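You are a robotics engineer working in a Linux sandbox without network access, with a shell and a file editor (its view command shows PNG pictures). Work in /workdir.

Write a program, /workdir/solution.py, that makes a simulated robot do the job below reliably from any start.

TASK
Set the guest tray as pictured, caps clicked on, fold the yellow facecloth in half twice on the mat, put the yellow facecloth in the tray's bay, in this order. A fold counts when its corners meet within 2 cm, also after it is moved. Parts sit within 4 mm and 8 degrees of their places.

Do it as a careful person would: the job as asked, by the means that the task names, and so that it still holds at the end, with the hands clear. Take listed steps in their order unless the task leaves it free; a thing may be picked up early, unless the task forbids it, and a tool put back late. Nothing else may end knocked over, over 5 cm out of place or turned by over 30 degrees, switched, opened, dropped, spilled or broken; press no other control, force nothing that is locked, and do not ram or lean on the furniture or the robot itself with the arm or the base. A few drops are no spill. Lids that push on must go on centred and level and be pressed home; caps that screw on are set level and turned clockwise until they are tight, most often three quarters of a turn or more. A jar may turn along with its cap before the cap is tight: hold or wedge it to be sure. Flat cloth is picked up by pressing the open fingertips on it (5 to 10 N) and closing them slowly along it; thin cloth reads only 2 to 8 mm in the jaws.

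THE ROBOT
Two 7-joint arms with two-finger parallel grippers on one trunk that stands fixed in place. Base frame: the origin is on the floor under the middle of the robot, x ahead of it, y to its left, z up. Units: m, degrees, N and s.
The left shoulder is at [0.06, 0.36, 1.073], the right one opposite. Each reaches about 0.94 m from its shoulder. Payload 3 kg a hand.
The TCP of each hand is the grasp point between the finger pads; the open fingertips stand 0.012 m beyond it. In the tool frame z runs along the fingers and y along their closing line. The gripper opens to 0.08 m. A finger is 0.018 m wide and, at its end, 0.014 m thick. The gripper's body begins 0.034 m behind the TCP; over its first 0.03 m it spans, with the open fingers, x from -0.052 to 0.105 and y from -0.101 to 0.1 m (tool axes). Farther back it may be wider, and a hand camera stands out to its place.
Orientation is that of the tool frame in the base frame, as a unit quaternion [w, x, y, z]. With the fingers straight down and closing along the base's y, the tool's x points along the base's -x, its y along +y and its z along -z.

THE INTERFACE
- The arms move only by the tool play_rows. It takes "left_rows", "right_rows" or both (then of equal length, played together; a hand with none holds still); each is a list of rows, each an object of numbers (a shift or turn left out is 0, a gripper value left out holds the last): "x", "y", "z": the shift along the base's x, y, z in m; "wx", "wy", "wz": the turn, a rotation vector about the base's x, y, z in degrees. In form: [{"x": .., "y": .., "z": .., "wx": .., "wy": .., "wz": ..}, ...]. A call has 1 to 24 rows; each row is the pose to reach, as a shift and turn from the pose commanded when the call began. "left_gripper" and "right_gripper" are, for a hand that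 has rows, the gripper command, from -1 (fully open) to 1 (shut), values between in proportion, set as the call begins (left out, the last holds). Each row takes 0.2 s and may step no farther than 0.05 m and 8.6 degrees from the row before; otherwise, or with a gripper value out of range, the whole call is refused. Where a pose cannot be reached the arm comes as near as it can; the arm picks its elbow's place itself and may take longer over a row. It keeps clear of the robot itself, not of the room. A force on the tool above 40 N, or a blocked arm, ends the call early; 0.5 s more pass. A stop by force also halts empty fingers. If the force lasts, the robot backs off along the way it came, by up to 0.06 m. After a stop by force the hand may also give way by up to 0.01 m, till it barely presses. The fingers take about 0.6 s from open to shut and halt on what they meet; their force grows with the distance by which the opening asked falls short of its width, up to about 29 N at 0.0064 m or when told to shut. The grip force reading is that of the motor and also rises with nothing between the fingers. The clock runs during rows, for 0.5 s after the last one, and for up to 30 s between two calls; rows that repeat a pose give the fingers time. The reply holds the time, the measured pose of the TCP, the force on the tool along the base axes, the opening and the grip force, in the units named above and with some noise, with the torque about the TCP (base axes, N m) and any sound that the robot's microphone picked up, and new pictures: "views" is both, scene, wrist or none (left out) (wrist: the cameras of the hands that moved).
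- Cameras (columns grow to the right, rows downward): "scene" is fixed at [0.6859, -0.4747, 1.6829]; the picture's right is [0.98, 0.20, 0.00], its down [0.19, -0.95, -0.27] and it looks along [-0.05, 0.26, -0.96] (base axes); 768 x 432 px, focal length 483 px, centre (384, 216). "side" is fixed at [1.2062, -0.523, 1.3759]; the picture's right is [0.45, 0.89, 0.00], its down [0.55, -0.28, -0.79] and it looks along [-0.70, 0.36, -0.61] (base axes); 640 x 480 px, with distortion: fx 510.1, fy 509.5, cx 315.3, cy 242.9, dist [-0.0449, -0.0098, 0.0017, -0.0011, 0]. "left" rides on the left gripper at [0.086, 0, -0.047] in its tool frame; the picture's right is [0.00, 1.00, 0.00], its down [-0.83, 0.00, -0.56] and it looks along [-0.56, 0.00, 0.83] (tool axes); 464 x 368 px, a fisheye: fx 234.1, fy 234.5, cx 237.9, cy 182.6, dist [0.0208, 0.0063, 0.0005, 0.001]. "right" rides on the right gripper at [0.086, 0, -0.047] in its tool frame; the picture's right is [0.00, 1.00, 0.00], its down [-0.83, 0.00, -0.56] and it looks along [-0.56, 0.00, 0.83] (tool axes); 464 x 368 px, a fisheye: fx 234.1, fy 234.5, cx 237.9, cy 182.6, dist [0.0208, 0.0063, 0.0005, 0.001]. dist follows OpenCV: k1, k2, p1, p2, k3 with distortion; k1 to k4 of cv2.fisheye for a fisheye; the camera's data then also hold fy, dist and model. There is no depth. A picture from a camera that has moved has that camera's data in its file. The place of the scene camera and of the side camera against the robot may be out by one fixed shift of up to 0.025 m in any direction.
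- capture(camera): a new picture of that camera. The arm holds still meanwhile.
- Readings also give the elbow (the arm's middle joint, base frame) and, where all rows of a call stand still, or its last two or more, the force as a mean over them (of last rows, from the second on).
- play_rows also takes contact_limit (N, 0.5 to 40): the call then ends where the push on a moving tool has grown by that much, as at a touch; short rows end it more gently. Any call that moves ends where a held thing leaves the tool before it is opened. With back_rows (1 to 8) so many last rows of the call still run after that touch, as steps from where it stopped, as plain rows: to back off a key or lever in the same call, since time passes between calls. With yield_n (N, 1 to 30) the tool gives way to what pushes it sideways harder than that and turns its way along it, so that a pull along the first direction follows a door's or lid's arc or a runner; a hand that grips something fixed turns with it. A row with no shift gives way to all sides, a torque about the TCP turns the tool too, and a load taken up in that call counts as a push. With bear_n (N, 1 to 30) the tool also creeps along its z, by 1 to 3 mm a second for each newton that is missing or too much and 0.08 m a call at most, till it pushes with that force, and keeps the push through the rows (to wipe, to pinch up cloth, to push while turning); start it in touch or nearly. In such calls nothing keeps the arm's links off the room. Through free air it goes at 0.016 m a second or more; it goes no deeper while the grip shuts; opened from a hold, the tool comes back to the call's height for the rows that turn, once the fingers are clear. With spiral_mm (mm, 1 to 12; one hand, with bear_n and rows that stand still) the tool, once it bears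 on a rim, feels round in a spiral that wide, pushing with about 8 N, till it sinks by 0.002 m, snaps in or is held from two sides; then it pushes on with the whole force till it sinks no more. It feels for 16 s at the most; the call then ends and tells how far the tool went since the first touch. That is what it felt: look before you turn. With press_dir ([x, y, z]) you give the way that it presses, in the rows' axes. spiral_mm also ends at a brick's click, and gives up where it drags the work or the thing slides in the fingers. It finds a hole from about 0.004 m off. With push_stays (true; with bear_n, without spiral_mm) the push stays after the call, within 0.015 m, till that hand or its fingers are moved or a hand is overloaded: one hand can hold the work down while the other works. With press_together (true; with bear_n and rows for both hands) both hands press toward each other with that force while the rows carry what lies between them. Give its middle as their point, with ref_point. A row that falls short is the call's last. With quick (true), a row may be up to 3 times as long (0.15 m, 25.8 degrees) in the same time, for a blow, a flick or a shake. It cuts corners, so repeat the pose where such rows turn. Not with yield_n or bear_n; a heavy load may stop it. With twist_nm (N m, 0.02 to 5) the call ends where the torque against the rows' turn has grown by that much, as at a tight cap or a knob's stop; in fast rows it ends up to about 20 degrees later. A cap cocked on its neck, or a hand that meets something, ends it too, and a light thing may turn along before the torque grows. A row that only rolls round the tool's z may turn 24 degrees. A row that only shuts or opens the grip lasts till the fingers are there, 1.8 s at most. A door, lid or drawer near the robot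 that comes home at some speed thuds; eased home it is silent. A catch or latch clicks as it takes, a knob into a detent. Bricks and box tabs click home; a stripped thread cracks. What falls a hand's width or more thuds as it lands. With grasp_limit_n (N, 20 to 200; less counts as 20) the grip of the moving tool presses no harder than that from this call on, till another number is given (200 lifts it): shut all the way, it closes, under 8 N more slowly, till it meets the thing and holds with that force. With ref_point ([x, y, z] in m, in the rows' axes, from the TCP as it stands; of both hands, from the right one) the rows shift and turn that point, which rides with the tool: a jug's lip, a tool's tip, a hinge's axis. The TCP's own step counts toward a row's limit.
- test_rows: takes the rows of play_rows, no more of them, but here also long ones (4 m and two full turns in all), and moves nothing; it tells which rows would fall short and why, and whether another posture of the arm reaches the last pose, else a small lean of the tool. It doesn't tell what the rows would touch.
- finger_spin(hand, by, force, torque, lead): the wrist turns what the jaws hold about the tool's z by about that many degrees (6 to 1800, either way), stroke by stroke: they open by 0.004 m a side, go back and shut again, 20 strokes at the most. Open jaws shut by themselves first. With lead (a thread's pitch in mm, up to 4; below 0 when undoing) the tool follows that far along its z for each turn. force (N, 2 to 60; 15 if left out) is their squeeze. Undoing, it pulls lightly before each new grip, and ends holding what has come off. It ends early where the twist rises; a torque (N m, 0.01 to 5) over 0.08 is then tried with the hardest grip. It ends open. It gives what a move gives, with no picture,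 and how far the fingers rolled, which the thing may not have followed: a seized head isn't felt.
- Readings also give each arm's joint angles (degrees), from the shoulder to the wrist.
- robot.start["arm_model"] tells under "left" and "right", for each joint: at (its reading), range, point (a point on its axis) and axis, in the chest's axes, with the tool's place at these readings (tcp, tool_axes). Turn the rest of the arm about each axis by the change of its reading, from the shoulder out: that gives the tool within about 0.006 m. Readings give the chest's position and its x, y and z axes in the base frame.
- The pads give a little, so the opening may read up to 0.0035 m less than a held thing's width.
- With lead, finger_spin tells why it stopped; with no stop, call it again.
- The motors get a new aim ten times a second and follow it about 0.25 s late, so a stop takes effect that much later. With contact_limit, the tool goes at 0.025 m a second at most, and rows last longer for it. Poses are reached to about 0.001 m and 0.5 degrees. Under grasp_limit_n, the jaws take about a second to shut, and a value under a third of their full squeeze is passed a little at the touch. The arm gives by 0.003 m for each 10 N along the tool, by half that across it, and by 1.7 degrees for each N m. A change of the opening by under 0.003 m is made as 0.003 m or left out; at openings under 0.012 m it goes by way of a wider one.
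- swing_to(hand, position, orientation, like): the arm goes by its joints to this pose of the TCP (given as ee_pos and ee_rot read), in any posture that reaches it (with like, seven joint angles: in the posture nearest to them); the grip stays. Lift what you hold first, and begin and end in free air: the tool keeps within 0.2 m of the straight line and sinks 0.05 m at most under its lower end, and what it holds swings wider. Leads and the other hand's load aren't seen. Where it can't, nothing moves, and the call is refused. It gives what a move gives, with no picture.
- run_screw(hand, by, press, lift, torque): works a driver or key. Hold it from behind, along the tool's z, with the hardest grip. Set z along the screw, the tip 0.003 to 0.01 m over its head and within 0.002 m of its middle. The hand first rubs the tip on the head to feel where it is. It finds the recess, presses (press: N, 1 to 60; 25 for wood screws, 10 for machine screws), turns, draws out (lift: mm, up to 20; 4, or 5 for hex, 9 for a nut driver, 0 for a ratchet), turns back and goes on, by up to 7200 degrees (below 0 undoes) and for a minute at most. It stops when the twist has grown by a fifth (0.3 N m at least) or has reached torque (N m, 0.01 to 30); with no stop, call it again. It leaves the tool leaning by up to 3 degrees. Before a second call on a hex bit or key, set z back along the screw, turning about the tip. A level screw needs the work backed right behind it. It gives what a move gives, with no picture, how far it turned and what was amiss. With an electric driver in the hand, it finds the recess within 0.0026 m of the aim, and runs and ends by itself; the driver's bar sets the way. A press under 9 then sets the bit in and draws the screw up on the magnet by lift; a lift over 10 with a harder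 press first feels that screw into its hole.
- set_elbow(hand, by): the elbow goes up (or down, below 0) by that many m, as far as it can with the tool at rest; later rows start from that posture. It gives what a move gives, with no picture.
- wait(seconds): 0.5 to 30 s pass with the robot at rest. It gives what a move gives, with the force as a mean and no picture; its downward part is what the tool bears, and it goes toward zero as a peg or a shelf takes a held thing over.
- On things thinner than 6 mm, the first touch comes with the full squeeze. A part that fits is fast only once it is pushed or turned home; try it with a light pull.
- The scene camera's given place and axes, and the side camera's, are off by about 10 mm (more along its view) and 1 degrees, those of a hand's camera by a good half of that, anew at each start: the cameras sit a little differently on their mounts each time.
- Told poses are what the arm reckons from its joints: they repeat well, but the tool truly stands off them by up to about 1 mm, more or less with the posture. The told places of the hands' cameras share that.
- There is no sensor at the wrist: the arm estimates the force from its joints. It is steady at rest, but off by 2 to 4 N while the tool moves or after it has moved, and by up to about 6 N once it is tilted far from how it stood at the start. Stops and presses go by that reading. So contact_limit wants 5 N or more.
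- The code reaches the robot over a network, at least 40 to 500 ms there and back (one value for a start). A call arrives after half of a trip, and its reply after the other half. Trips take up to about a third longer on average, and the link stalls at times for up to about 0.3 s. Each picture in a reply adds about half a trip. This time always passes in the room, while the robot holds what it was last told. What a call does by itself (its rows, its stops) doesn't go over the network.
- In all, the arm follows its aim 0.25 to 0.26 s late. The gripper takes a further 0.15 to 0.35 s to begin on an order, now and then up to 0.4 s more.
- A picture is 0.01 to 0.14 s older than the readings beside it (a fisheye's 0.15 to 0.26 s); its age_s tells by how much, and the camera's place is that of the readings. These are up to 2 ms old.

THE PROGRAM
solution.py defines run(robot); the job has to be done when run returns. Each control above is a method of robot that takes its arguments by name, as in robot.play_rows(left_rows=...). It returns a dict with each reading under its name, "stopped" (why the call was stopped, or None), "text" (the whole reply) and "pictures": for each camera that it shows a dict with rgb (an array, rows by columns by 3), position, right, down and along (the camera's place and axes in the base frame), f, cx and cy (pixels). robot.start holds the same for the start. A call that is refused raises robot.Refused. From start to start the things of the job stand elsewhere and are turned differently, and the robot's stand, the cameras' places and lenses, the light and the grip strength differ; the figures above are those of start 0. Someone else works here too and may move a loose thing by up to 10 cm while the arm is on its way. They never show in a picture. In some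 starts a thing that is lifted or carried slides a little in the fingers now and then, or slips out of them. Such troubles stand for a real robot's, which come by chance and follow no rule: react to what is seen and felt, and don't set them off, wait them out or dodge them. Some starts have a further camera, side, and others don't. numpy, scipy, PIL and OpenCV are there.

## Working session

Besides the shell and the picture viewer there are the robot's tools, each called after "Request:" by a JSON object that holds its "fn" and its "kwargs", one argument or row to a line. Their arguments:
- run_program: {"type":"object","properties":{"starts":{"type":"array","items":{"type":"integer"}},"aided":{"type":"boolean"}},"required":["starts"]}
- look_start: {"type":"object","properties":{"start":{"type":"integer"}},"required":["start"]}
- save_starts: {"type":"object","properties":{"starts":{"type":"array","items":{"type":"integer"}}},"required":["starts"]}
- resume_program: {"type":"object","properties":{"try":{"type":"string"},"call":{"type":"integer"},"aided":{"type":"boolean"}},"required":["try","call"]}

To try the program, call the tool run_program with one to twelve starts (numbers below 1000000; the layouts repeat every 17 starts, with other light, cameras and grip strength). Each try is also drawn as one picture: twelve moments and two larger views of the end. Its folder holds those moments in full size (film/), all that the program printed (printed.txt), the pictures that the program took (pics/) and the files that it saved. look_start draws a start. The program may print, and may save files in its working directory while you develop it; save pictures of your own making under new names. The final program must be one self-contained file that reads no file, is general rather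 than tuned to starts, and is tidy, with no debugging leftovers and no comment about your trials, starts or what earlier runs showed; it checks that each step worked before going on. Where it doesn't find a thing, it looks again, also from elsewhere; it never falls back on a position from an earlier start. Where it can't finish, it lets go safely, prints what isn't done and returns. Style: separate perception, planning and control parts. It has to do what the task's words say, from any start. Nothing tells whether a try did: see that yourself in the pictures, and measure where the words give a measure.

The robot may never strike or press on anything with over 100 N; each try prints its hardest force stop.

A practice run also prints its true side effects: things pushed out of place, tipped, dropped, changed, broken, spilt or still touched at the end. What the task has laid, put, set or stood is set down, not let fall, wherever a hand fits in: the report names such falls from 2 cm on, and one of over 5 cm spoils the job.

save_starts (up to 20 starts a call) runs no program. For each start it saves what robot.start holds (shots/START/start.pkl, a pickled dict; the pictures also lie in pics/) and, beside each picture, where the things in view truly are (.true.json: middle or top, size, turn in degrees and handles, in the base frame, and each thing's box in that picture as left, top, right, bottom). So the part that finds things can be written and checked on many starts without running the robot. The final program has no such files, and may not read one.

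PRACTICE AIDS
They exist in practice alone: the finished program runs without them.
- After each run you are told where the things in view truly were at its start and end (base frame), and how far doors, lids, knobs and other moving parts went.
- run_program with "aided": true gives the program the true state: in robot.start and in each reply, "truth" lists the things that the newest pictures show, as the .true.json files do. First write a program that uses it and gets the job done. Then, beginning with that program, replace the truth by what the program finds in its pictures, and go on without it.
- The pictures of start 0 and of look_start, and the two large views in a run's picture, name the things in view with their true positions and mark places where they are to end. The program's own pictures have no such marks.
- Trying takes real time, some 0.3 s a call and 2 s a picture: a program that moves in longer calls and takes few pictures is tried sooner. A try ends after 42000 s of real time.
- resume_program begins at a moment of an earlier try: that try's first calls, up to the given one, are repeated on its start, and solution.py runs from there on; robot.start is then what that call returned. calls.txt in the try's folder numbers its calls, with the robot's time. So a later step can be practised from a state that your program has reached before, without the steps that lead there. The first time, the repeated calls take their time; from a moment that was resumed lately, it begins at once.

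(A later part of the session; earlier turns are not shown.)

```bash
cd /workdir && cat src/a_base.py src/a_kit.py src/b_view.py
```

```text
"""Set the guest tray, fold the facecloth twice on the mat and lay it in the tray's bay.

Everything is reckoned in the bench frame: its origin is on the table top under the middle
of the mat, x runs toward the tray, y toward the instruction board and z up. A hand's pose
is the vector (x, y, z, yaw, pitch, roll) in metres and degrees. At yaw 0 the jaws close
along y and the hand camera looks toward +x; pitch leans the fingers toward the yaw.
"""
from dataclasses import dataclass
from functools import cached_property

import cv2
import numpy as np
from scipy import ndimage
from scipy.spatial.transform import Rotation


# ======================================================================================
# Geometry
# ======================================================================================

FINGERS_DOWN = np.diag([-1.0, 1.0, -1.0])


class Trouble(Exception):
    """A step could not be done."""


def wrap(angle, near=0.0, period=360.0):
    """The equivalent of an angle that lies nearest to another."""
    return (angle - near + period / 2) % period - period / 2 + near


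def heading(vector):
    return float(np.degrees(np.arctan2(vector[1], vector[0])))


def direction(degrees):
    return np.array([np.cos(np.radians(degrees)), np.sin(np.radians(degrees))])


def length(vector):
    return float(np.linalg.norm(vector))


def pose(xy, z, yaw, pitch=0.0, roll=0.0):
    return np.array([xy[0], xy[1], z, yaw, pitch, roll], float)


def raised(hand_pose, by):
    return hand_pose + [0, 0, by, 0, 0, 0]


def at_height(hand_pose, z):
    return raised(hand_pose, z - hand_pose[2])


def steps_between(start, goal, step=0.04, turn=7.5):
    """How many rows a straight move takes."""
    change = goal - start
    return max(1, int(np.ceil(max(length(change[:3]) / step, np.abs(change[3:]).sum() / turn))))


def line(start, goal, count):
    return [start + (goal - start) * (k + 1) / count for k in range(count)]


@dataclass
class Frame:
    """A rigid transform; calling it maps points from the frame into its parent."""
    origin: np.ndarray
    axes: np.ndarray

    @staticmethod
    def level(x, y, z, yaw):
        return Frame(np.array([x, y, z], float), Rotation.from_euler("z", yaw, degrees=True).as_matrix())

    @staticmethod
    def of_hand(hand_pose):
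        yaw, pitch, roll = hand_pose[3:]
        turn = Rotation.from_euler("ZYX", [yaw, -pitch, roll], degrees=True).as_matrix()
        return Frame(np.array(hand_pose[:3], float), turn @ FINGERS_DOWN)

    @staticmethod
    def of_step(step):
        """From a shift and a rotation vector in radians."""
        return Frame(np.array(step[:3], float), Rotation.from_rotvec(step[3:6]).as_matrix())

    def __call__(self, points):
        return np.asarray(points, float) @ self.axes.T + self.origin

    def __matmul__(self, other):
        return Frame(self(other.origin), self.axes @ other.axes)

    def inverse(self):
        return Frame(-self.origin @ self.axes, self.axes.T)

    def local(self, points):
        return (np.asarray(points, float) - self.origin) @ self.axes

    @property
    def xy(self):
        return self.origin[:2]

    @property
    def yaw(self):
        return heading(self.axes[:, 0])

    def hand_pose(self, near_yaw):
        yaw, pitch, roll = Rotation.from_matrix(self.axes @ FINGERS_DOWN).as_euler("ZYX", degrees=True)
        return np.array([*self.origin, wrap(yaw, near_yaw), -pitch, roll])


def rectangle(half_x, half_y, z, centre=(0.0, 0.0)):
    return np.array([[centre[0] + a * half_x, centre[1] + b * half_y, z]
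                     for a, b in ((1, 1), (-1, 1), (-1, -1), (1, -1))])


def circle(radius, z, centre=(0.0, 0.0), count=36):
    angles = np.linspace(0, 2 * np.pi, count, endpoint=False)
    return np.column_stack([centre[0] + radius * np.cos(angles), centre[1] + radius * np.sin(angles), np.full(count, z)])


def rounded(half_x, half_y, radius, z):
    """A rectangle with round corners."""
    quarter = np.linspace(0, 90, 5)
    return np.array([corner + [*radius * direction(90 * k + angle), 0]
                     for k, corner in enumerate(rectangle(half_x - radius, half_y - radius, z)) for angle in quarter])


def resample(loop, spacing, measure=None):
    """Evenly spaced points along a closed line; the spacing is taken on its image, if one is given."""
    measure = loop if measure is None else measure
    run = np.r_[0, np.cumsum(np.linalg.norm(np.roll(measure, -1, 0) - measure, axis=1))]
    marks = np.linspace(0, run[-1], int(np.clip(run[-1] / spacing, 12, 400)), endpoint=False)
    return np.column_stack([np.interp(marks, run, column) for column in np.vstack([loop, loop[:1]]).T])


# ======================================================================================
# The things of the job: their sizes, colours and places in the picture
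# ======================================================================================

TABLE_HEIGHT = 0.74
TABLE_END, TABLE_FRONT = -0.182, -0.22
MAT_HALF, MAT_TOP = np.array([0.148, 0.158]), 0.003

# The instruction board leans back behind the tray.
BOARD_SPAN, BOARD_FOOT, BOARD_LEAN, BOARD_LENGTH = (-0.005, 0.45), 0.184, 29.0, 0.32

# Colours are (ln R/G, ln G/B), taken against the grey of the table.
COLOURS = {"mat": (-0.19, 0.11), "wood": (0.155, 0.32), "yellow": (0.27, 0.95), "teal": (-0.85, -0.01),
           "pink": (0.46, -0.17), "cream": (0.04, 0.135), "orange": (0.55, 0.7), "blue": (-0.27, -0.38),
           "green": (-0.2, 0.27), "brown": (0.22, 0.17)}

# The tray's frame lies under the middle of its bay.
TRAY_BESIDE_MAT = np.array([0.27, 0.08])
TRAY_ENDS, TRAY_HALF_WIDTH, TRAY_FLOOR, TRAY_WALL = (-0.085, 0.255), 0.084, 0.008, 0.021
SOCKETS = [(0.1093 + 0.04065 * k, 0.05) for k in range(4)]
DISH_FRAME, POT_RING = (0.1338, -0.0396), (0.2163, -0.0396)
TRAY_RIMS = ([resample(rectangle(0.085, TRAY_HALF_WIDTH, TRAY_WALL, (x, 0)), 0.005) for x in (0.0, 0.17)]
             + [resample(rectangle(0.0375, 0.0275, 0.0135, DISH_FRAME), 0.004), circle(0.025, 0.0185, POT_RING)]
             + [circle(0.018, 0.026, centre) for centre in SOCKETS])


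@dataclass(frozen=True, eq=False)
class Shape:
    """A kind of part. Its frame lies under its middle, with x along its longer side.

    A label hides the colour between two heights; sure is the share of outline that identifies it.
    """
    half: tuple
    height: float
    solids: tuple
    is_round: bool = False
    hollow: bool = False
    label: tuple = None
    sure: float = 0.7

    @property
    def radius(self):
        return self.half[0] if self.is_round else float(np.hypot(*self.half))

    @cached_property
    def skin(self):
        """Points all over its outside."""
        points = []
        for rings in self.solids:
            for low, high in zip(rings, rings[1:]):
                for share in np.linspace(0, 1, 2 + int((high[0, 2] - low[0, 2]) / 0.006)):
                    points.append(resample(low + share * (high - low), 0.004))
        return np.vstack(points + [resample(self.solids[-1][-1] * [0.5, 0.5, 1], 0.006)])


def turned_shape(*solids, **traits):
    rings = tuple(tuple(circle(radius, z) for radius, z in profile) for profile in solids)
    radius = max(radius for profile in solids for radius, _ in profile)
    return Shape((radius, radius), solids[-1][-1][1], rings, is_round=True, **traits)


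def block_shape(half, height, corner, bevel=0.0, **traits):
    levels = ((bevel, 0.0), (0.0, bevel), (0.0, height - bevel), (bevel, height))
    rings = tuple(rounded(half[0] - inset, half[1] - inset, corner - inset, z) for inset, z in levels)
    return Shape(half, height, (rings,), **traits)


BOTTLE = turned_shape([(0.013, 0.0), (0.015, 0.004), (0.015, 0.061), (0.009, 0.068)],
                      [(0.0075, 0.068), (0.0075, 0.08)], label=(0.02, 0.054), sure=0.45)
CAP = turned_shape([(0.012, 0.0), (0.012, 0.017)])
POT = turned_shape([(0.022, 0.0), (0.022, 0.046)], hollow=True, sure=0.45)
LID = turned_shape([(0.018, 0.0), (0.018, 0.008)], [(0.023, 0.008), (0.023, 0.018)])
DISH = block_shape((0.035, 0.025), 0.019, 0.004, hollow=True, sure=0.85)
REST = block_shape((0.031, 0.021), 0.012, 0.001)
SOAP = block_shape((0.025, 0.016), 0.018, 0.005, bevel=0.003)
DISH_RIM = resample(rounded(0.0335, 0.0235, 0.003, DISH.height), 0.003)


@dataclass(frozen=True, eq=False)
class Part:
    """A part, and its place in the tray's frame: where it stands and on which other part."""
    name: str
    shape: Shape
    colour: str
    place: tuple
    base: "Part" = None


def kit():
    """The parts in the order of the instruction sheet."""
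    colours = ("teal", "pink", "cream", "orange")
    bottles = [Part(f"{c} bottle", BOTTLE, c, (*xy, TRAY_FLOOR)) for c, xy in zip(colours, SOCKETS)]
    caps = [Part(f"{b.colour} cap", CAP, b.colour, (*b.place[:2], TRAY_FLOOR + 0.066), b) for b in bottles]
    dish = Part("soap dish", DISH, None, (*DISH_FRAME, TRAY_FLOOR))
    rest = Part("soap rest", REST, "brown", (*DISH_FRAME, TRAY_FLOOR + 0.003), dish)
    soap = Part("soap", SOAP, "green", (*DISH_FRAME, TRAY_FLOOR + 0.015), rest)
    pot = Part("cotton pot", POT, "blue", (*POT_RING, TRAY_FLOOR))
    lid = Part("pot lid", LID, "wood", (*POT_RING, TRAY_FLOOR + 0.038), pot)
    return [*bottles, *caps, dish, rest, soap, pot, lid]


KIT = kit()


# ======================================================================================
# Perception: pictures
# ======================================================================================

class View:
    """A picture with its lens, its camera's frame and the camera's idea of grey."""

    def __init__(self, picture, bench, mount=None, grey=None):
        self.rgb = picture["rgb"]
        self.focal = np.array([picture["f"], picture.get("fy", picture["f"])])
        self.centre = np.array([picture["cx"], picture["cy"]]) - 0.5
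        self.fisheye = picture.get("model") == "fisheye"
        self.dist = picture.get("dist")
        axes = Rotation.from_matrix(np.column_stack([picture[k] for k in ("right", "down", "along")]))
        self.told = Frame(np.array(picture["position"], float), axes.as_matrix())
        self.place(bench, mount)
        logs = np.log(cv2.GaussianBlur(self.rgb.astype(np.float32), (0, 0), 0.8) + 4)
        self.light = logs.mean(2)
        self.chroma = logs[..., :2] - logs[..., 1:]
        self.grey = self._commonest_bright_colour() if grey is None else grey
        self._likeness = {}

    def _commonest_bright_colour(self):
        colours = self.chroma[self.light > np.percentile(self.light, 60)][::7]
        grey = np.median(colours, axis=0)
        for radius in (0.2, 0.1, 0.05):
            near = np.linalg.norm(colours - grey, axis=1) < radius
            grey = np.median(colours[near], axis=0) if near.any() else grey
        return grey

    def place(self, bench, mount=None):
        """Put the camera into the bench frame, corrected by the error of its mount."""
        self.frame = bench.inverse() @ self.told
        if mount is not None:
            self.frame = self.frame @ mount

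    def project(self, points):
        local = self.frame.local(points)
        xy, depth = local[..., :2], local[..., 2:]
        if self.fisheye:
            radius = np.maximum(np.linalg.norm(xy, axis=-1, keepdims=True), 1e-9)
            angle = np.arctan2(radius, depth)
            xy = xy / radius * angle * np.polyval([*self.dist[::-1], 1.0], angle ** 2)
        else:
            xy = xy / np.maximum(depth, 1e-6)
            if self.dist is not None:
                square = np.minimum(np.sum(xy ** 2, axis=-1, keepdims=True), 2.0)
                xy = xy * np.polyval([self.dist[4], self.dist[1], self.dist[0], 1.0], square)
        return xy * self.focal + self.centre

    def shows(self, points, margin=3):
        pixels = self.project(points)
        inside = np.all((pixels > margin) & (pixels < np.array(self.rgb.shape[1::-1]) - 1 - margin), axis=-1)
        return inside & (np.linalg.norm(pixels - self.centre, axis=-1) < self.focal[0] * 1.05)

    def sample(self, image, pixels, outside=np.nan):
        """Values of a one-channel image at fractional pixels."""
        return ndimage.map_coordinates(image, [pixels[..., 1], pixels[..., 0]], order=1, cval=outside)

    def likeness(self, colour):
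        """How much each pixel is of that colour, from 0 to 1; shade makes no difference."""
        if colour not in self._likeness:
            wanted = np.array(COLOURS[colour], np.float32)
            size = length(wanted)
            along = (self.chroma - self.grey) @ wanted / size ** 2
            aside = (self.chroma - self.grey) @ (wanted[::-1] * [1, -1]) / size
            too_strong = np.clip(along - (1.35 if size < 0.6 else 2.0), 0, None) / 0.5
            hue = np.exp(-(aside / (0.035 + 0.2 * size)) ** 4 - too_strong ** 2)
            likeness = np.clip(along / 0.85, 0, 1) * hue * (self.light > 3.0)
            if colour == "cream":
                glare = np.clip((cv2.GaussianBlur(self.rgb.max(2), (0, 0), 0.8) - 244.0) / 8, 0, 1)
                likeness = np.maximum(likeness, glare * (self.light > 5.3))
            self._likeness[colour] = likeness.astype(np.float32)
        return self._likeness[colour]

    @cached_property
    def ridges(self):
        """Thin bright lines, such as the tops of walls."""
        return 10 * (cv2.GaussianBlur(self.light, (0, 0), 0.6) - cv2.GaussianBlur(self.light, (0, 0), 3.0))

    @cached_property
    def white_ridges(self):
        return self.ridges * np.exp(-(np.linalg.norm(self.chroma - self.grey, axis=2) / 0.17) ** 4)


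class Chart:
    """A grid of cells over a level area: rows run along y, columns along x."""

    def __init__(self, low, high, cell):
        self.low, self.cell = np.array(low, float), cell
        self.xy = np.stack(np.meshgrid(*(np.arange(a, b, cell) for a, b in zip(low, high))), axis=-1)

    def points(self, z):
        return np.dstack([self.xy, np.full(self.xy.shape[:2], z)])

    def of(self, view, image, z):
        """The image as seen from straight above, for things at that height."""
        pixels = view.project(self.points(z)).astype(np.float32)
        return cv2.remap(image.astype(np.float32), pixels[..., 0], pixels[..., 1], cv2.INTER_LINEAR)

    def stencil(self, weights, span, yaw):
        """A filter whose weights(x, y) are given in a turned frame."""
        marks = np.arange(-int(span / self.cell), int(span / self.cell) + 1) * self.cell
        x, y = np.meshgrid(marks, marks)
        c, s = direction(yaw)
        return weights(c * x + s * y, c * y - s * x).astype(np.float32)

    def matches(self, layers, span, yaws, count, apart):
        """The best (score, xy, yaw) of laying stencils on maps; layers lists (map, weights)."""
        scores = np.array([sum(cv2.filter2D(chart, -1, self.stencil(weights, span, yaw), borderType=cv2.BORDER_CONSTANT)
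                               for chart, weights in layers) for yaw in yaws])
        best, found = scores.max(0), []
        for _ in range(count):
            cell = np.unravel_index(np.argmax(best), best.shape)
            found.append((float(best[cell]), self.xy[cell], yaws[np.argmax(scores[:, cell[0], cell[1]])]))
            best[np.linalg.norm(self.xy - self.xy[cell], axis=-1) < apart] = -np.inf
        return found


def box_distance(x, y, half):
    """How far points lie outside a rectangle; negative within."""
    return np.maximum(np.abs(x) - half[0], np.abs(y) - half[1])


def contrast(inside, outside):
    """Weights that take the mean over one region less the mean over another."""
    return inside / max(inside.sum(), 1) - outside / max(outside.sum(), 1)


def trace_edge(view, image, loop, reach, ridge=False):
    """Look across a closed line for the step down from its inside to its outside, or for a ridge.

    Returns the line's points, its outward normals in the picture, the pixels of the steps and
    whether there is a clear one.
    """
    pixels = view.project(loop)
    tangent = np.roll(pixels, -1, 0) - np.roll(pixels, 1, 0)
    normals = tangent[:, ::-1] * [1, -1] / np.maximum(np.linalg.norm(tangent, axis=1, keepdims=True), 1e-9)
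    normals *= np.sign(np.sum((pixels - pixels.mean(0)) * normals))
    offsets = np.arange(-reach - 1.5, reach + 1.51, 0.5)
    profiles = view.sample(image, pixels[:, None] + normals[:, None] * offsets[:, None])
    slopes = np.nan_to_num(profiles[:, 2:-2] if ridge else profiles[:, :-4] - profiles[:, 4:])
    best = np.argmax(slopes[:, 1:-1], axis=1) + 1
    before, peak, after = (slopes[np.arange(len(loop)), best + k] for k in (-1, 0, 1))
    shift = offsets[best + 2] + 0.25 * (before - after) / np.minimum(before - 2 * peak + after, -1e-9)
    clear = (peak >= before) & (peak >= after) & (peak > 0.22)
    return loop, normals, pixels + normals * np.where(clear, shift, 0)[:, None], clear


def fit_edges(trace, project, spread, reaches, slack=0.0):
    """Fit parameters so that a model's lines fall on the edges in the pictures.

    trace(parameters, reach) gives what trace_edge does for each picture, and
    project(parameters, k, points) the pixels of those points in picture k. The parameters start
    from zero and are held there loosely by spread. Blur may swell or shrink an outline by up to
    slack pixels. Returns the parameters and the share of the lines that fits.
    """
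    spread = np.array(spread, float)
    free = np.flatnonzero(spread)
    values, swell = np.zeros(len(spread)), 0.0
    for reach in reaches:
        traced = trace(values, reach)
        clear = np.concatenate([entry[3] for entry in traced])

        def misses(trial):
            return np.concatenate([np.sum((project(trial, k, points) - edges) * normals, axis=1)
                                   for k, (points, normals, edges, _) in enumerate(traced)])

        miss = misses(values)
        slopes = np.column_stack([(misses(values + 1e-3 * step) - miss) / 1e-3 for step in np.diag(spread)[free]])
        change = np.zeros(len(free))
        for _ in range(8):
            left = miss + slopes @ change
            trust = clear / (1 + ((left + swell) / (0.35 * reach)) ** 2)
            swell = np.clip(-trust @ left / (trust.sum() + 5), -slack, slack)
            system = slopes.T @ (slopes * trust[:, None]) + np.eye(len(free))
            change = -np.linalg.solve(system, slopes.T @ (trust * (miss + swell)) + values[free] / spread[free])
        values[free] += change * spread[free]
    return values, float(np.sum(clear & (np.abs(misses(values) + swell) < 1.2)) / max(len(clear), 1))
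```

```bash
cd /workdir && cat src/c_find.py
```

```text
# ======================================================================================
# Perception: the mat, the tray and the parts
# ======================================================================================

ON_TABLE = (0.01, 0.01, 0, 0, 0, 0.2)
BENCH_CHART = Chart((TABLE_END, TABLE_FRONT - 0.02), (0.68, 0.2), 0.002)


def find_bench(views):
    """Roughly where the mat lies with the tray beside it, from pictures placed in the base frame."""
    chart = Chart((0.0, -0.8), (1.3, 0.8), 0.01)
    green, wood = (np.max([chart.of(view, view.likeness(colour), TABLE_HEIGHT) for view in views], axis=0)
                   for colour in ("mat", "wood"))
    tray_middle = TRAY_BESIDE_MAT + [np.mean(TRAY_ENDS), 0]

    def mat_weights(x, y):
        distance = box_distance(x, y, MAT_HALF)
        return contrast((distance < 0) & (distance > -0.07), (distance > 0) & (distance < 0.04))

    def tray_weights(x, y):
        distance = box_distance(x - tray_middle[0], y - tray_middle[1], (0.17, TRAY_HALF_WIDTH))
        return contrast(distance < 0, (distance > 0) & (distance < 0.03))

    layers = [(green, mat_weights), (wood, tray_weights)]
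    score, xy, yaw = chart.matches(layers, 0.6, np.arange(-180, 180, 3), 1, 0.1)[0]
    return Frame.level(*xy, TABLE_HEIGHT, yaw) if score > 0.6 else None


def calibrate(views, bench, reaches, mount=None):
    """Fit the mat's place and the hand camera's mount to pictures of the mat's edge."""
    mount = mount or Frame.of_step(np.zeros(6))
    edge = resample(rectangle(*MAT_HALF, MAT_TOP), 0.004)

    def frames(values):
        return bench @ Frame.level(values[0], values[1], 0, values[2]), mount @ Frame.of_step(values[3:])

    def trace(values, reach):
        for view in views:
            view.place(*frames(values))
        return [trace_edge(view, view.likeness("mat"), edge, reach) for view in views]

    def project(values, k, points):
        views[k].place(*frames(values))
        return views[k].project(points)

    values, _ = fit_edges(trace, project, (0.03, 0.03, 3, 0.01, 0.01, 0.02, 0.02, 0.02, 0.02), reaches)
    shares = [clear[view.shows(edge)].mean() for view, (*_, clear) in zip(views, trace(values, 1.5))]
    return *frames(values), float(np.mean(shares))


def fit_lines(view, image, lines, frame, spread, reaches, ridge=False):
    """Fit a thing's frame to one picture; lines(frame) lists its closed lines and which points count."""
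    def trace(values, reach):
        placed = frame @ Frame.of_step(values)
        pieces = []
        for loop, counts in lines(placed):
            _, *traced = trace_edge(view, image, placed(loop), reach, ridge)
            pieces.append([column[counts] for column in (loop, *traced)])
        return [[np.concatenate(column) for column in zip(*pieces)]]

    values, share = fit_edges(trace, lambda trial, _, points: view.project((frame @ Frame.of_step(trial))(points)),
                              spread, reaches, 0.0 if ridge else 1.1)
    return frame @ Frame.of_step(values), share


def outlines(view, shape, frame, above=-1.0):
    """The outline of a shape in a picture, in the shape's own frame, and where it shows the shape's colour."""
    hulls = []
    for rings in shape.solids:
        points = np.vstack(rings)
        pixels = view.project(frame(points)).astype(np.float32)
        order = cv2.convexHull(pixels, returnPoints=False).ravel()
        hulls.append((resample(points[order], 2.0, pixels[order]), pixels[order]))
    lines = []
    for loop, own in hulls:
        counts = loop[:, 2] > above
        if shape.label:
            counts &= (loop[:, 2] < shape.label[0]) | (loop[:, 2] > shape.label[1])
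        for other in (hull for _, hull in hulls if hull is not own):
            counts &= [cv2.pointPolygonTest(other, tuple(pixel), True) < -1 for pixel in view.project(frame(loop))]
        lines.append((loop, counts))
    return lines


def fit_part(view, part, frame, spread=ON_TABLE, reaches=(6, 3, 2), above=-1.0):
    """Refine where a part is. Returns its frame and the share of its outline that fits."""
    if part.shape is DISH:
        rim = [(DISH_RIM, np.ones(len(DISH_RIM), bool))]
        return fit_lines(view, view.white_ridges, lambda _: rim, frame, spread, reaches, ridge=True)
    if part.shape.is_round:
        spread = (*spread[:5], 0)
    return fit_lines(view, view.likeness(part.colour), lambda placed: outlines(view, part.shape, placed, above),
                     frame, spread, reaches)


def search_part(view, part, support):
    """Places in a picture where the part may stand, as (share that fits, frame), the best first.

    support(xy) is the height of what it would stand on.
    """
    shape = part.shape
    image = view.likeness(part.colour) if part.colour else np.clip(view.white_ridges, 0, 1)

    def weights(x, y):
        distance = np.hypot(x, y) - shape.radius if shape.is_round else box_distance(x, y, shape.half)
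        band = (distance > 0.002) & (distance < 0.008)
        if shape.hollow:
            return contrast((distance < 0) & (distance > -0.004), band | (np.abs(distance + 0.009) < 0.003))
        return contrast(distance < 0, band)

    chart = BENCH_CHART.of(view, image, 0.062 if shape is BOTTLE else shape.height)
    yaws = [0] if shape.is_round else np.arange(0, 180, 10)
    found = []
    for score, xy, yaw in BENCH_CHART.matches([(chart, weights)], shape.radius + 0.012, yaws, 3, shape.half[1]):
        if score > 0.15:
            frame, share = fit_part(view, part, Frame.level(*xy, support(xy), yaw))
            found.append((share, frame))
    return sorted(found, key=lambda entry: -entry[0])


def fit_tray(view, frame, reaches=(5, 3, 2)):
    """Refine where the tray is. Returns its frame and the share of its rims in sight that fits."""
    return fit_lines(view, view.ridges, lambda placed: [(rim, view.shows(placed(rim))) for rim in TRAY_RIMS],
                     frame, (0.01, 0.01, 0, 0, 0, 0.05), reaches, ridge=True)


def search_tray(view, support):
    """The tray's likeliest frame in a picture that shows most of it, and the share that fits."""
    chart = Chart((-0.35, -0.25), (0.75, 0.3), 0.003)

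    def rims(x, y):
        walls = np.abs(box_distance(np.abs(x) - 0.085, y, (0.085, TRAY_HALF_WIDTH))) < 0.003
        return contrast(walls, np.zeros_like(walls))

    def body(x, y):
        distance = box_distance(x, y, (0.172, TRAY_HALF_WIDTH))
        return contrast(distance < 0, (distance > 0.004) & (distance < 0.02))

    wood = view.likeness("wood")
    layers = [(chart.of(view, wood, TRAY_WALL), body), (chart.of(view, np.clip(view.ridges, 0, 1) * wood, TRAY_WALL), rims)]
    fits = []
    for _, middle, yaw in chart.matches(layers, 0.22, np.arange(-40, 41, 2), 2, 0.02):
        xy = middle - 0.085 * direction(yaw)
        fits.append(fit_tray(view, Frame.level(*xy, support(middle), yaw)))
    return max(fits, key=lambda fit: fit[1])


def silhouette(view, points):
    """The pixels that the hull of these points covers."""
    mask = np.zeros(view.light.shape, np.uint8)
    cv2.fillConvexPoly(mask, cv2.convexHull(np.round(view.project(points)).astype(np.int32)), 1)
    return mask


def cloth_mask(view):
    """The pixels of the cloth, with its white stripes."""
    yellow = (view.likeness("yellow") > 0.6).astype(np.uint8)
    count, labels, stats, _ = cv2.connectedComponentsWithStats(cv2.morphologyEx(yellow, cv2.MORPH_CLOSE, disc(9)))
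    return labels == 1 + np.argmax(stats[1:, cv2.CC_STAT_AREA]) if count > 1 else labels > 0


def disc(radius):
    return cv2.getStructuringElement(cv2.MORPH_ELLIPSE, (2 * radius + 1,) * 2)


class Scene:
    """What is known of the bench: the tray, the loose and the placed parts, and what else is in the way."""

    def __init__(self):
        self.tray = None
        self.loose = {}
        self.placed = []
        self.cloth = np.zeros((0, 3))
        self.clutter = np.zeros((0, 3))

    @staticmethod
    def ground(xy):
        return MAT_TOP if box_distance(*xy, MAT_HALF) < 0 else 0.0

    def over_tray(self, xy, margin=0.0):
        x, y, _ = self.tray.local([*xy, 0])
        return box_distance(x - np.mean(TRAY_ENDS), y, (0.17, TRAY_HALF_WIDTH)) < margin

    def support(self, xy):
        return self.tray.origin[2] + TRAY_FLOOR if self.over_tray(xy) else self.ground(xy)

    def place_of(self, part):
        return self.tray @ Frame.level(*part.place, 0)

    def frames(self):
        return {**self.loose, **{part: self.place_of(part) for part in self.placed}}

    def see_tray(self, view):
        """Update the tray from a picture; tells whether it was found."""
        if self.tray is not None:
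            frame, share = fit_tray(view, self.tray)
        if self.tray is None or share < 0.6:
            frame, share = search_tray(view, self.ground)
        if share >= 0.6:
            self.tray = frame
        return share >= 0.6

    def _is_other_part(self, view, part, frame):
        """Whether a match lies on a taller part that is known to be there."""
        middle = tuple(view.project(frame([0, 0, part.shape.height])))
        return any(cv2.pointPolygonTest(cv2.convexHull(view.project(place(other.shape.skin)).astype(np.float32)),
                                        middle, False) > 0
                   for other, place in self.frames().items()
                   if other is not part and other.shape.height > 1.5 * part.shape.height and other.colour == part.colour)

    def _find(self, view, part):
        """The part's best match in a picture, as (share that fits, frame), or None."""
        if part in self.loose and view.shows(self.loose[part].origin):
            frame, share = fit_part(view, part, self.loose[part])
            if share >= part.shape.sure and length(frame.xy - self.loose[part].xy) < 0.008:
                return share, frame
        matches = [(share, frame) for share, frame in search_part(view, part, self.support)
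                   if share >= part.shape.sure and not self._is_other_part(view, part, frame)]
        return matches[0] if matches else None

    def survey(self, views):
        """Find all parts that are not placed anew, each from the picture that shows it best."""
        self.loose = {}
        for part in KIT:
            matches = [(share - 0.5 * length(frame.xy - view.frame.xy), frame) for view in views
                       if part not in self.placed and (match := self._find(view, part)) for share, frame in [match]]
            if matches:
                self.loose[part] = max(matches, key=lambda match: match[0])[1]
        self.clutter = np.vstack([self._clutter(view, views) for view in views])

    def see_part(self, view, wanted):
        """Update one part from a close picture, and any other that has plainly moved. Tells whether it was found."""
        for part in [part for part in self.loose if part is not wanted]:
            match = self._find(view, part)
            if match and match[0] > max(0.85, part.shape.sure) and length(match[1].xy - self.loose[part].xy) > 0.008:
                self.loose[part] = match[1]
        match = self._find(view, wanted)
        if match:
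            self.loose[wanted] = match[1]
        return match is not None

    def _clutter(self, view, views):
        """Points on the edges of unknown things, for the cells that this picture sees most steeply."""
        known = silhouette(view, self.tray(np.vstack(TRAY_RIMS + [TRAY_RIMS[k] * [1, 1, 0] for k in (0, 1)])))
        for part, frame in self.loose.items():
            known |= silhouette(view, frame(part.shape.skin))
        smooth = cv2.GaussianBlur(view.light, (0, 0), 0.8)
        edges = np.hypot(cv2.Sobel(smooth, -1, 1, 0), cv2.Sobel(smooth, -1, 0, 1)) > 0.55
        chart = BENCH_CHART.of(view, edges & (cv2.dilate(known, disc(6)) == 0), 0.015) > 0.5
        xy = BENCH_CHART.xy[chart]
        steepest = np.argmin([np.linalg.norm(xy - other.frame.xy, axis=1) for other in views], axis=0) == views.index(view)
        xy = xy[steepest & (xy[:, 0] > MAT_HALF[0] + 0.012) & (xy[:, 1] > TABLE_FRONT + 0.012) & (xy[:, 1] < 0.16)]
        return np.vstack([np.column_stack([xy[::2], np.full(len(xy[::2]), z)]) for z in (0.008, 0.022)])
```

```bash
cd /workdir && cat src/e_plan.py src/f_rig.py; cat off.py mont.py; cat exp/collect.py
```

```text
# ======================================================================================
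# Planning: reach, clearance and grasps
# ======================================================================================

FINGERTIP = 0.012
CAMERA_IN_HAND, CAMERA_ALONG = np.array([0.086, 0.0, -0.047]), np.array([-0.563, 0.0, 0.826])
WRIST_BEHIND, WRIST_ASIDE, WRIST_RADIUS = 0.207, 0.088, 0.07
EASY_STRETCH, FULL_STRETCH = 0.71, 0.7185
WRIST_TURN = (-100.0, 198.0)
BOARD = np.array([[x, BOARD_FOOT + s * np.sin(np.radians(BOARD_LEAN)), s * np.cos(np.radians(BOARD_LEAN))]
                  for x in np.linspace(*BOARD_SPAN, 24) for s in np.linspace(0, BOARD_LENGTH, 33)])


def viewpoint(xy, height, yaw, pitch):
    """The hand pose whose camera looks at a spot on the table from that height."""
    axes = Frame.of_hand(pose((0, 0), 0, yaw, pitch)).axes
    along = axes @ CAMERA_ALONG
    position = np.array([*xy, 0]) + along * height / along[2] - axes @ CAMERA_IN_HAND
    return pose(position, position[2], yaw, pitch)


@dataclass
class Arm:
    """Where an arm can take its hand."""
    shoulder: np.ndarray

    def outward(self, point):
        return heading(point[:2] - self.shoulder[:2])

    def wrist(self, hand_pose):
        hand = Frame.of_hand(hand_pose)
        toward = hand.local(self.shoulder)[:2]
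        return hand([*toward * WRIST_ASIDE / length(toward), -WRIST_BEHIND])

    def stretch(self, hand_pose):
        return length(self.wrist(hand_pose) - self.shoulder)

    def wound(self, hand_pose):
        """The same pose with its yaw in the wrist's range, or None if the wrist cannot turn there."""
        turn = wrap(hand_pose[3] - self.outward(hand_pose), np.mean(WRIST_TURN))
        if not WRIST_TURN[0] <= turn <= WRIST_TURN[1]:
            return None
        return np.array([*hand_pose[:3], self.outward(hand_pose) + turn, *hand_pose[4:]])


def hand_boxes(opening):
    """The hand as boxes (low corner, high corner) in the tool frame, with y folded over."""
    gap = opening / 2
    return np.array([[[-0.009, gap, -0.004], [0.009, gap + 0.014, FINGERTIP]],
                     [[-0.01, gap, -0.012], [0.01, gap + 0.02, -0.004]],
                     [[-0.01, gap, -0.034], [0.01, gap + 0.027, -0.012]],
                     [[-0.052, 0.0, -0.11], [0.105, 0.101, -0.034]],
                     [[-0.06, 0.0, -0.26], [0.06, 0.06, -0.11]]])


def clearance(arm, hand_pose, opening, points):
    """The gap between the hand or wrist and the nearest of the points; negative where they overlap."""
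    if not len(points):
        return np.inf
    local = Frame.of_hand(hand_pose).local(points)
    local[:, 1] = np.abs(local[:, 1])
    boxes = hand_boxes(opening)[:, :, None]
    hand = np.maximum(boxes[:, 0] - local, local - boxes[:, 1]).max(axis=2).min()
    return min(hand, np.linalg.norm(points - arm.wrist(hand_pose), axis=1).min() - WRIST_RADIUS)


def lowest_points(hand_pose):
    """How far the fingertips and the hand's body reach below the TCP."""
    down = -Frame.of_hand(hand_pose).axes[2]
    boxes = hand_boxes(0.0) * down
    return boxes.max(axis=1).sum(axis=1)[[0, 3]]


def fixtures(scene):
    return np.vstack([BOARD, scene.tray(np.vstack(TRAY_RIMS)), scene.clutter])


def obstacles(scene, without=()):
    parts = [frame(part.shape.skin) for part, frame in scene.frames().items() if part not in without]
    return np.vstack([fixtures(scene), *parts])


@dataclass(frozen=True)
class Grasp:
    """A way to hold a part: the hand's pose in the part's frame, and the jaws' opening and final width.

    A fitting grasp leaves the part free to go into its place in the tray.
    """
    pose: np.ndarray
    opening: float
    width: float
    fitting: bool
    cost: float = 0.0
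    skew: float = 0.0

    def on(self, frame):
        return np.array([*frame(self.pose[:3]), frame.yaw + self.pose[3] + self.skew, *self.pose[4:]])

    def held(self):
        """The part's frame in the tool frame."""
        return Frame.of_hand(self.pose).inverse()


GRIP_HEIGHT = {BOTTLE: 0.055, CAP: 0.0138, POT: 0.036, LID: 0.017, DISH: 0.0245, REST: 0.0185, SOAP: 0.0185}


def upright_grasps(shape):
    """Grasps from straight above, as (spot, height, yaw, width, margins of the opening, fitting)."""
    height = GRIP_HEIGHT[shape]
    if shape.is_round:
        return [((0, 0), height, yaw, 2 * shape.radius, (0.022, 0.012), True) for yaw in range(0, 360, 15)]
    long, short = shape.half
    grasps = []
    for turn in (0, 180):
        grasps.append(((0, 0), height, 90 + turn, 2 * long, (0.016, 0.009), True))
        grasps.append(((0, 0), 0.014, 90 + turn, 2 * long, (0.016, 0.009), False))
        for x in (0.0, 0.012 - long, long - 0.012):
            grasps.append(((x, 0), 0.014, turn, 2 * short, (0.022, 0.009), False))
            if shape.hollow:
                grasps += [((0.75 * x, side * (short - 0.0015)), 0.018, turn, 0.003, (0.01,), False) for side in (-1, 1)]
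    return grasps


def grasps_of(shape):
    """All grasps of a shape: also leaning ones, which reach farther, and skewed ones, which turn it as they shut."""
    grasps = []
    for spot, height, yaw, width, margins, fitting in upright_grasps(shape):
        for pitch in (0, -15, -25, -35, -45, 15):
            leaning = pose(spot, height, yaw, pitch)
            leaning[2] = max(height, lowest_points(leaning)[0] + 0.0015)
            if leaning[2] < lowest_points(leaning)[1] + 0.004:
                continue
            cost = abs(pitch) / 15 + 40 * length(spot)
            grasps += [Grasp(leaning, min(width + margin, 0.08), width, fitting and not pitch, cost + 0.7 * k)
                       for k, margin in enumerate(margins)]
            if shape is REST and pitch < 0:
                grasps += [Grasp(leaning, min(width + 0.03, 0.08), width, False, cost + 3, skew) for skew in (-18, 18)]
    return grasps


GRASPS = {shape: grasps_of(shape) for shape in GRIP_HEIGHT}


@dataclass
class Move:
    """Take a part with a grasp and put it at a frame: into its place, or aside."""
    part: Part
    grasp: Grasp
    goal: Frame
    final: bool


class Planner:
    """Chooses grasps, places to put things and routes for one arm."""

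    def __init__(self, scene, arm):
        self.scene, self.arm = scene, arm

    def strain(self, hand_pose, opening, points, least=0.0015):
        """The cost of a hand pose: higher when it is tight or stretched, infinite when it will not do."""
        hand_pose = self.arm.wound(hand_pose)
        if hand_pose is None or (stretch := self.arm.stretch(hand_pose)) > FULL_STRETCH:
            return np.inf
        gap = clearance(self.arm, hand_pose, opening, points)
        if gap < least:
            return np.inf
        turn = abs(hand_pose[3] - self.arm.outward(hand_pose) - 45)
        return 200 * max(0.009 - gap, 0) + 400 * max(stretch - EASY_STRETCH, 0) + turn / 150

    def _best_goal(self, part, grasp, goals, points, least):
        costs = [self.strain(Grasp(grasp.pose, 0, 0, False).on(goal), grasp.width + 0.007, points, least) for goal in goals]
        return min(costs), goals[int(np.argmin(costs))]

    def _picks(self, part, grasps, points):
        """The grasps that can be made where the part stands, the easiest first."""
        costs = [(grasp.cost + self.strain(grasp.on(self.scene.loose[part]), grasp.opening, points), k)
                 for k, grasp in enumerate(grasps)]
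        return [(cost, grasps[k]) for cost, k in sorted(costs) if np.isfinite(cost)]

    def into_place(self, part):
        """Moves that take the part straight to its place, the easiest first."""
        points = obstacles(self.scene, [part])
        around_place = obstacles(self.scene, [part, part.base, part.base and part.base.base])
        place = self.scene.place_of(part)
        goals = [place @ Frame.level(0, 0, 0, yaw) for yaw in (range(0, 360, 15) if part.shape.is_round else (0, 180))]
        moves = []
        for cost, grasp in self._picks(part, [grasp for grasp in GRASPS[part.shape] if grasp.fitting], points)[:6]:
            extra, goal = self._best_goal(part, grasp, goals, around_place, -0.001)
            if np.isfinite(extra):
                moves.append((cost + extra, Move(part, grasp, goal, True)))
        return [move for _, move in sorted(moves, key=lambda entry: entry[0])]

    def free_spots(self, part, keep_out=lambda xy: False):
        """Spots on the table with room all round, the nearest to the part first."""
        points = np.vstack([obstacles(self.scene, [part])[len(BOARD):], self.scene.cloth])[::3, :2]
        spots = [xy for xy in Chart((0.2, TABLE_FRONT + 0.07), (0.5, 0.1), 0.02).xy.reshape(-1, 2)
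                 if not self.scene.over_tray(xy, 0.03) and not keep_out(xy)
                 and self.arm.stretch(pose(xy, 0.02, 0)) < EASY_STRETCH - 0.04]
        room = [np.linalg.norm(points - xy, axis=1).min() - part.shape.radius for xy in spots]
        costs = [length(xy - self.scene.loose[part].xy) + 6 * max(0.055 - gap, 0) for xy, gap in zip(spots, room)]
        return [spots[k] for k in np.argsort(costs) if room[k] > 0.012]

    def aside(self, part, keep_out=lambda xy: False):
        """Moves that put the part on a free spot in easy reach."""
        points = obstacles(self.scene, [part])
        spots = self.free_spots(part, keep_out)[:40:2]
        moves = []
        for _, grasp in self._picks(part, GRASPS[part.shape], points)[:4]:
            yaw = self.scene.loose[part].yaw
            yaws = [yaw + turn for turn in (0, -30, 30)] if part.shape.is_round else [wrap(0, yaw, 180), wrap(90, yaw, 180)]
            for xy in spots:
                cost, goal = self._best_goal(part, grasp, [Frame.level(*xy, 0, yaw) for yaw in yaws], points, 0.006)
                if np.isfinite(cost):
                    moves.append(Move(part, grasp, goal, False))
                    break
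        return moves

    def unblock(self, part):
        """Moves that put aside another part which is in the way of taking this one."""
        others = {other: frame(other.shape.skin) for other, frame in self.scene.loose.items() if other is not part}
        choices = []
        for cost, grasp in self._picks(part, GRASPS[part.shape], obstacles(self.scene, self.scene.loose))[:40]:
            hand_pose = grasp.on(self.scene.loose[part])
            blockers = [other for other, skin in others.items() if clearance(self.arm, hand_pose, grasp.opening, skin) < 0.002]
            choices.append((cost + 4 * len(blockers), blockers))
        near = self.scene.loose[part].xy
        for _, blockers in sorted(choices, key=lambda choice: choice[0]):
            for other in blockers:
                if moves := self.aside(other, lambda xy: length(xy - near) < 0.16 or abs(xy[1] - near[1]) < 0.09):
                    return moves
        return []

    def travel_height(self, start, goal, opening, load=None):
        """The lowest height from which the hand and its load clear everything on the straight way."""
        part, held = load or (None, None)
        points = np.vstack([obstacles(self.scene, [part]), self.scene.cloth])
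        way = line(start, goal, steps_between(start, goal, 0.012, 10))
        height = max(start[2], goal[2])
        while height < 0.4:
            if all(self._passes(at_height(step, height), opening, points, part, held) for step in way):
                break
            height += 0.008
        return height

    def _passes(self, hand_pose, opening, points, part, held):
        if part is not None:
            skin = Frame.of_hand(hand_pose)(held(part.shape.skin))
            middle = skin[:, :2].mean(0)
            near = np.linalg.norm(points[:, :2] - middle, axis=1) < np.linalg.norm(skin[:, :2] - middle, axis=1).max() + 0.008
            if near.any() and points[near, 2].max() > skin[:, 2].min() - 0.004:
                return False
        return clearance(self.arm, hand_pose, opening, points) > 0.004


# ======================================================================================
# Control: the arms
# ======================================================================================

FULL_OPENING = 0.08
ROWS_PER_CALL = 20


class Rig:
    """Both arms and the cameras, addressed in the bench frame."""

    def __init__(self, robot):
        self.robot = robot
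        self.reading = robot.start
        self.bench = Frame.level(0, 0, 0, 0)
        self.mounts, self.greys = {}, {}

    def shoulder(self, side):
        chest = Frame(np.array(self.reading["chest position"]), np.array(self.reading["chest axes"]).T)
        return self.bench.local(chest(self.robot.start["arm_model"][side]["point"][0]))

    def frame(self, side):
        w, x, y, z = self.reading[side + "_ee_rot"]
        axes = Rotation.from_quat([x, y, z, w]).as_matrix()
        return self.bench.inverse() @ Frame(np.array(self.reading[side + "_ee_pos"]), axes)

    def pose(self, side):
        """The measured pose, its yaw unwound as far as the wrist is."""
        frame = self.frame(side)
        outward = heading(frame.origin - self.shoulder(side))
        return frame.hand_pose(outward - self.reading[side + "_joint angles"][6])

    def width(self, side):
        return self.reading[side + "_gripper_width"]

    def force(self, side):
        return np.array(self.reading[side + "_force"]) @ self.bench.axes

    def look(self, camera):
        picture = self.robot.capture(camera=camera)["pictures"][camera]
        return View(picture, self.bench, self.mounts.get(camera), self.greys.get(camera))

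    def _rows(self, start, poses):
        rows = []
        first = Frame.of_hand(start)
        for goal in map(Frame.of_hand, poses):
            turn = Rotation.from_matrix(goal.axes @ first.axes.T).as_rotvec(degrees=True)
            values = [*self.bench.axes @ (goal.origin - first.origin), *self.bench.axes @ turn]
            rows.append(dict(zip(("x", "y", "z", "wx", "wy", "wz"), map(float, values))))
        return rows

    def play(self, paths, openings=None, **options):
        """Run a list of poses for each hand named, one pose a row. Returns why it stopped, or None."""
        starts = {side: self.pose(side) for side in paths}
        count = len(next(iter(paths.values())))
        size = int(np.ceil(count / np.ceil(count / ROWS_PER_CALL)))
        for first in range(0, count, size):
            arguments = dict(options)
            for side, path in paths.items():
                part = path[first:first + size]
                arguments[side + "_rows"] = self._rows(starts[side], part)
                starts[side] = part[-1]
                if openings and side in openings and first == 0:
                    arguments[side + "_gripper"] = float(np.clip(1 - 2 * openings[side] / FULL_OPENING, -1, 1))
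            self.reading = self.robot.play_rows(**arguments)
            if self.reading["stopped"]:
                return self.reading["stopped"]
        return None

    def move_both(self, routes, openings=None, step=0.04, hold=0, **options):
        """Take each hand named along straight legs through its poses, all in step."""
        now = {side: self.pose(side) for side in routes}
        paths = {side: [] for side in routes}
        for leg in zip(*routes.values()):
            count = max(steps_between(now[side], goal, step) for side, goal in zip(routes, leg))
            for side, goal in zip(routes, leg):
                paths[side] += line(now[side], goal, count)
                now[side] = goal
        return self.play({side: path + [path[-1]] * hold for side, path in paths.items()}, openings, **options)

    def move(self, side, *route, opening=None, **options):
        return self.move_both({side: route}, None if opening is None else {side: opening}, **options)

    def stay(self, sides, rows, opening=None, **options):
        """Hold the pose for some rows, to work the fingers or to press."""
        openings = None if opening is None else {side: opening for side in sides}
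        return self.play({side: [self.pose(side)] * rows for side in sides}, openings, **options)

    def reaches(self, side, *route):
        """Whether the arm can follow straight legs through these poses from where it is."""
        now = start = self.pose(side)
        path = []
        for goal in route:
            path += line(now, goal, steps_between(now, goal, 0.3, 60))
            now = goal
        answer = self.robot.test_rows(**{side + "_rows": self._rows(start, path)})["text"]
        return "short" not in answer
"offline helpers"
import glob,pickle,numpy as np,cv2,importlib,sys
import lib; from lib import *
def load(run,tag=None,camera='right'):
    out=[]
    for f in sorted(glob.glob(f'runs/{run}/d/*.pkl')):
        d=pickle.load(open(f,'rb'))
        if d['camera']==camera and (tag is None or d['tag']==tag): d['n']=int(f.split('/')[-1][:-4]); out.append(d)
    return out
def true_bench(k):
    import tr; m=tr.truth(k%17)['mat']; return Frame.level(*m['top'][:2],.74,m['yaw'])
def ortho(v,xr,yr,z,res=.0005,img=None,frame=None):
    X,Y=np.meshgrid(np.arange(xr[0],xr[1],res),np.arange(yr[1],yr[0],-res)); P=np.stack([X,Y,X*0+z],-1)
    if frame is not None: P=frame(P)
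    uv=v.project(P).astype(np.float32); return cv2.remap(v.rgb if img is None else img,uv[...,0],uv[...,1],cv2.INTER_CUBIC)
def tile(ims,cols,name='v/a.png',labels=None):
    H=max(i.shape[0] for i in ims); W=max(i.shape[1] for i in ims); out=np.zeros((H*-(-len(ims)//cols),W*cols,3),np.uint8)
    for k,i in enumerate(ims):
        if i.dtype!=np.uint8: i=np.clip(i*255,0,255).astype(np.uint8)
        if i.ndim==2: i=np.dstack([i]*3)
        i=i.copy()
        if labels: cv2.putText(i,str(labels[k]),(3,12),0,.42,(0,0,0),3); cv2.putText(i,str(labels[k]),(3,12),0,.42,(255,255,0),1)
        out[k//cols*H:k//cols*H+i.shape[0],k%cols*W:k%cols*W+i.shape[1]]=i
    cv2.imwrite(name,out[:,:,::-1])
NAMES={'teal bottle':'shampoo bottle','pink bottle':'lotion bottle','cream bottle':'shower gel bottle','orange bottle':'bath oil bottle','soap':'guest soap'}
def true_parts(k):
    import json; b=true_bench(k); out={}
    for c in('scene','side'):
        T=json.load(open(f'/workdir/shots/{k%17}/pics/000_{c}.true.json'))['things']; caps=[x for x in T if x['name']=='bottle cap']
        for p in KIT:
            if p.shape is CAP: t=[caps[KIT.index(p)-4]] if len(caps)==4 else []
            else: t=[x for x in T if x['name']==NAMES.get(p.name,p.name)]
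            if t: out.setdefault(p,Frame.level(*b.local(t[0]['centre'])[:2],0,t[0]['yaw']-b.yaw))
    return out
np.set_printoptions(suppress=True,precision=2,linewidth=200)
import sys,glob,cv2,numpy as np,os
# usage: mont.py run[_start] pattern[,pattern] cols width
a=sys.argv[1].split('_'); runs=sorted(glob.glob(f'runs/{int(a[0]):03d}_start'+(a[1] if len(a)>1 else '*')))
fs=[]
for run in runs:
  for p in sys.argv[2].split(','):
    fs+=sorted(glob.glob(f'{run}/pics/{p}.png') or glob.glob(f'{run}/{p}.png') or glob.glob(f'{run}/{p}.jpg'))
cols=int(sys.argv[3]) if len(sys.argv)>3 else 4; W=int(sys.argv[4]) if len(sys.argv)>4 else 380
ims=[]
for f in fs:
    im=cv2.imread(f); s=W/im.shape[1]; im=cv2.resize(im,None,fx=s,fy=s,interpolation=cv2.INTER_AREA if s<1 else cv2.INTER_CUBIC)[:,:W]
    n=f.split('/')[1].split('start')[1]+':'+os.path.basename(f)[:-4]
    cv2.putText(im,n,(4,14),0,.45,(0,0,0),3);cv2.putText(im,n,(4,14),0,.45,(0,255,255),1); ims.append(im)
rows=[]
for i in range(0,len(ims),cols):
    r=ims[i:i+cols]; H=max(x.shape[0] for x in r); row=np.zeros((H,W*cols,3),np.uint8)
    for j,x in enumerate(r): row[:x.shape[0],j*W:j*W+x.shape[1]]=x
    rows.append(row)
cv2.imwrite('v/a.png',np.vstack(rows)); print(len(fs))
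def cam_pose(xy,h,yaw,pitch):
    f=Frame.of_hand(pose([0,0],0,yaw,pitch)); along=f.axes@[-.563,0,.8265]
    c=np.r_[xy,0]-along*h/-along[2]
    return np.r_[c-f.axes@CAMERA_IN_HAND,yaw,pitch,0]
def run(robot):
    R=Rec(robot); g=Rig(R); m=R.truth['mat']; g.bench=Frame.level(*m['top'][:2],.74,m['yaw'])
    L=lambda p:g.bench.local(p)
    def look(tag,c='right'): R.tag=tag; return g.look(c)
    sh=g.shoulder('right'); az=heading(-sh)
    p=g.pose('left'); g.move('left',pose(L([.3,.4,1.1]),.36,p[3]))
    g.move('right',at_height(g.pose('right'),.3))
    for dy,pi,h in((-60,-30,.26),(20,-10,.24),(100,-34,.3),(170,-20,.24)):
        g.move('right',cam_pose([0,-.02],h,az+dy,pi),hold=1); look('cal')
    look('scene','scene')
    for x in(.16,.3,.45):
        a=heading(np.r_[x,-.12]-sh[:2]); q=cam_pose([x,-.1],.27,a+170,-34)
        if g.reaches('right',q): g.move('right',q,hold=1); look('survey')
    for x in(.45,.3,.16):
        a=heading(np.r_[x,-.12]-sh[:2]); q=cam_pose([x,-.1],.25,a,0)
        if g.reaches('right',q): g.move('right',q,hold=1); look('survey2')
    # cloth
    c=R.truth['yellow facecloth']; C=L(c['own_corners']); tail=(C[0]+C[3])/2; a=heading(C[2]-tail); mid=(C[1]+(C[2]+tail)/2+L(c['centre']))/3
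    g.move('right',pose(mid,.15,a),opening=.08); g.move('right',pose(mid,.018,a),step=.03); g.stay(['right'],5,.012)
    g.move('right',pose(mid,.06,a),pose([-.04,-.11],.06,0),pose([-.04,-.11],.022,0),step=.025); g.stay(['right'],4,.06); g.move('right',pose([-.04,-.11],.15,0))
    t=L(R.truth["tray's bay"]['top']); w=t[:2]+[-.088,.0]
    g.move('right',pose(w,.12,90),opening=.03,hold=1); look('wall')
    g.move('right',pose(w,.024,90),step=.03); g.stay(['right'],5,0)
    g.move('right',pose(w,.044,90,0,0),step=.01)
    g.move('right',pose(w+[-.31,0],.044,90),step=.02); g.move('right',pose(w+[-.31,0],.0275,90),step=.01); g.stay(['right'],3,.03); g.move('right',pose(w+[-.31,0],.15,90))
    for yaw,pi,h in((90,-25,.16),(45,-34,.2),(0,-15,.15),(130,-20,.18),(90,0,.2)):
        q=cam_pose([.135,.07],h,yaw,pi)
        if g.reaches('right',q): g.move('right',q,hold=1); look('tray'); log(L(R.truth["tray's bay"]['top']),R.truth["tray's bay"]['yaw'])
    look('scene','scene')
    for n in ['shampoo bottle','lotion bottle','shower gel bottle','bath oil bottle','pot lid','cotton pot','guest soap','soap rest','soap dish']:
        c=L(R.truth[n]['centre']); a=heading(c-sh); far=length((c-sh)[:2])>.74
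        q=pose(c,.14,a) if not far else pose(c[:2]-.07*direction(a),.13,a+175,-35)
        if g.reaches('right',at_height(g.pose('right'),.16),at_height(q,.16),q): g.move('right',at_height(g.pose('right'),.16),at_height(q,.16),q,hold=1,opening=.05); look(n)
    for n in['soap rest','soap dish']:
        c=L(R.truth[n]['centre']); a=heading(c-sh); log(n,length((c-sh)[:2]))
        for back in(0,.02):
          for pi in(-25,-35,-45):
            q=pose(c[:2]-back*direction(a),.016,a+180,pi); log(back,pi); g.reaches('right',raised(q,.05),q)
    w2=w+[-.31,0]
    g.move('right',at_height(g.pose('right'),.18),pose(w2,.18,90),opening=.03); g.move('right',pose(w2,.027,90),step=.03); g.stay(['right'],5,0)
    g.move('right',pose(w2,.044,90),step=.01); g.move('right',pose(w,.044,90),step=.02); g.move('right',pose(w,.0245,90),step=.01); g.stay(['right'],3,.03); g.move('right',pose(w,.15,90),hold=1); look('wall')
```

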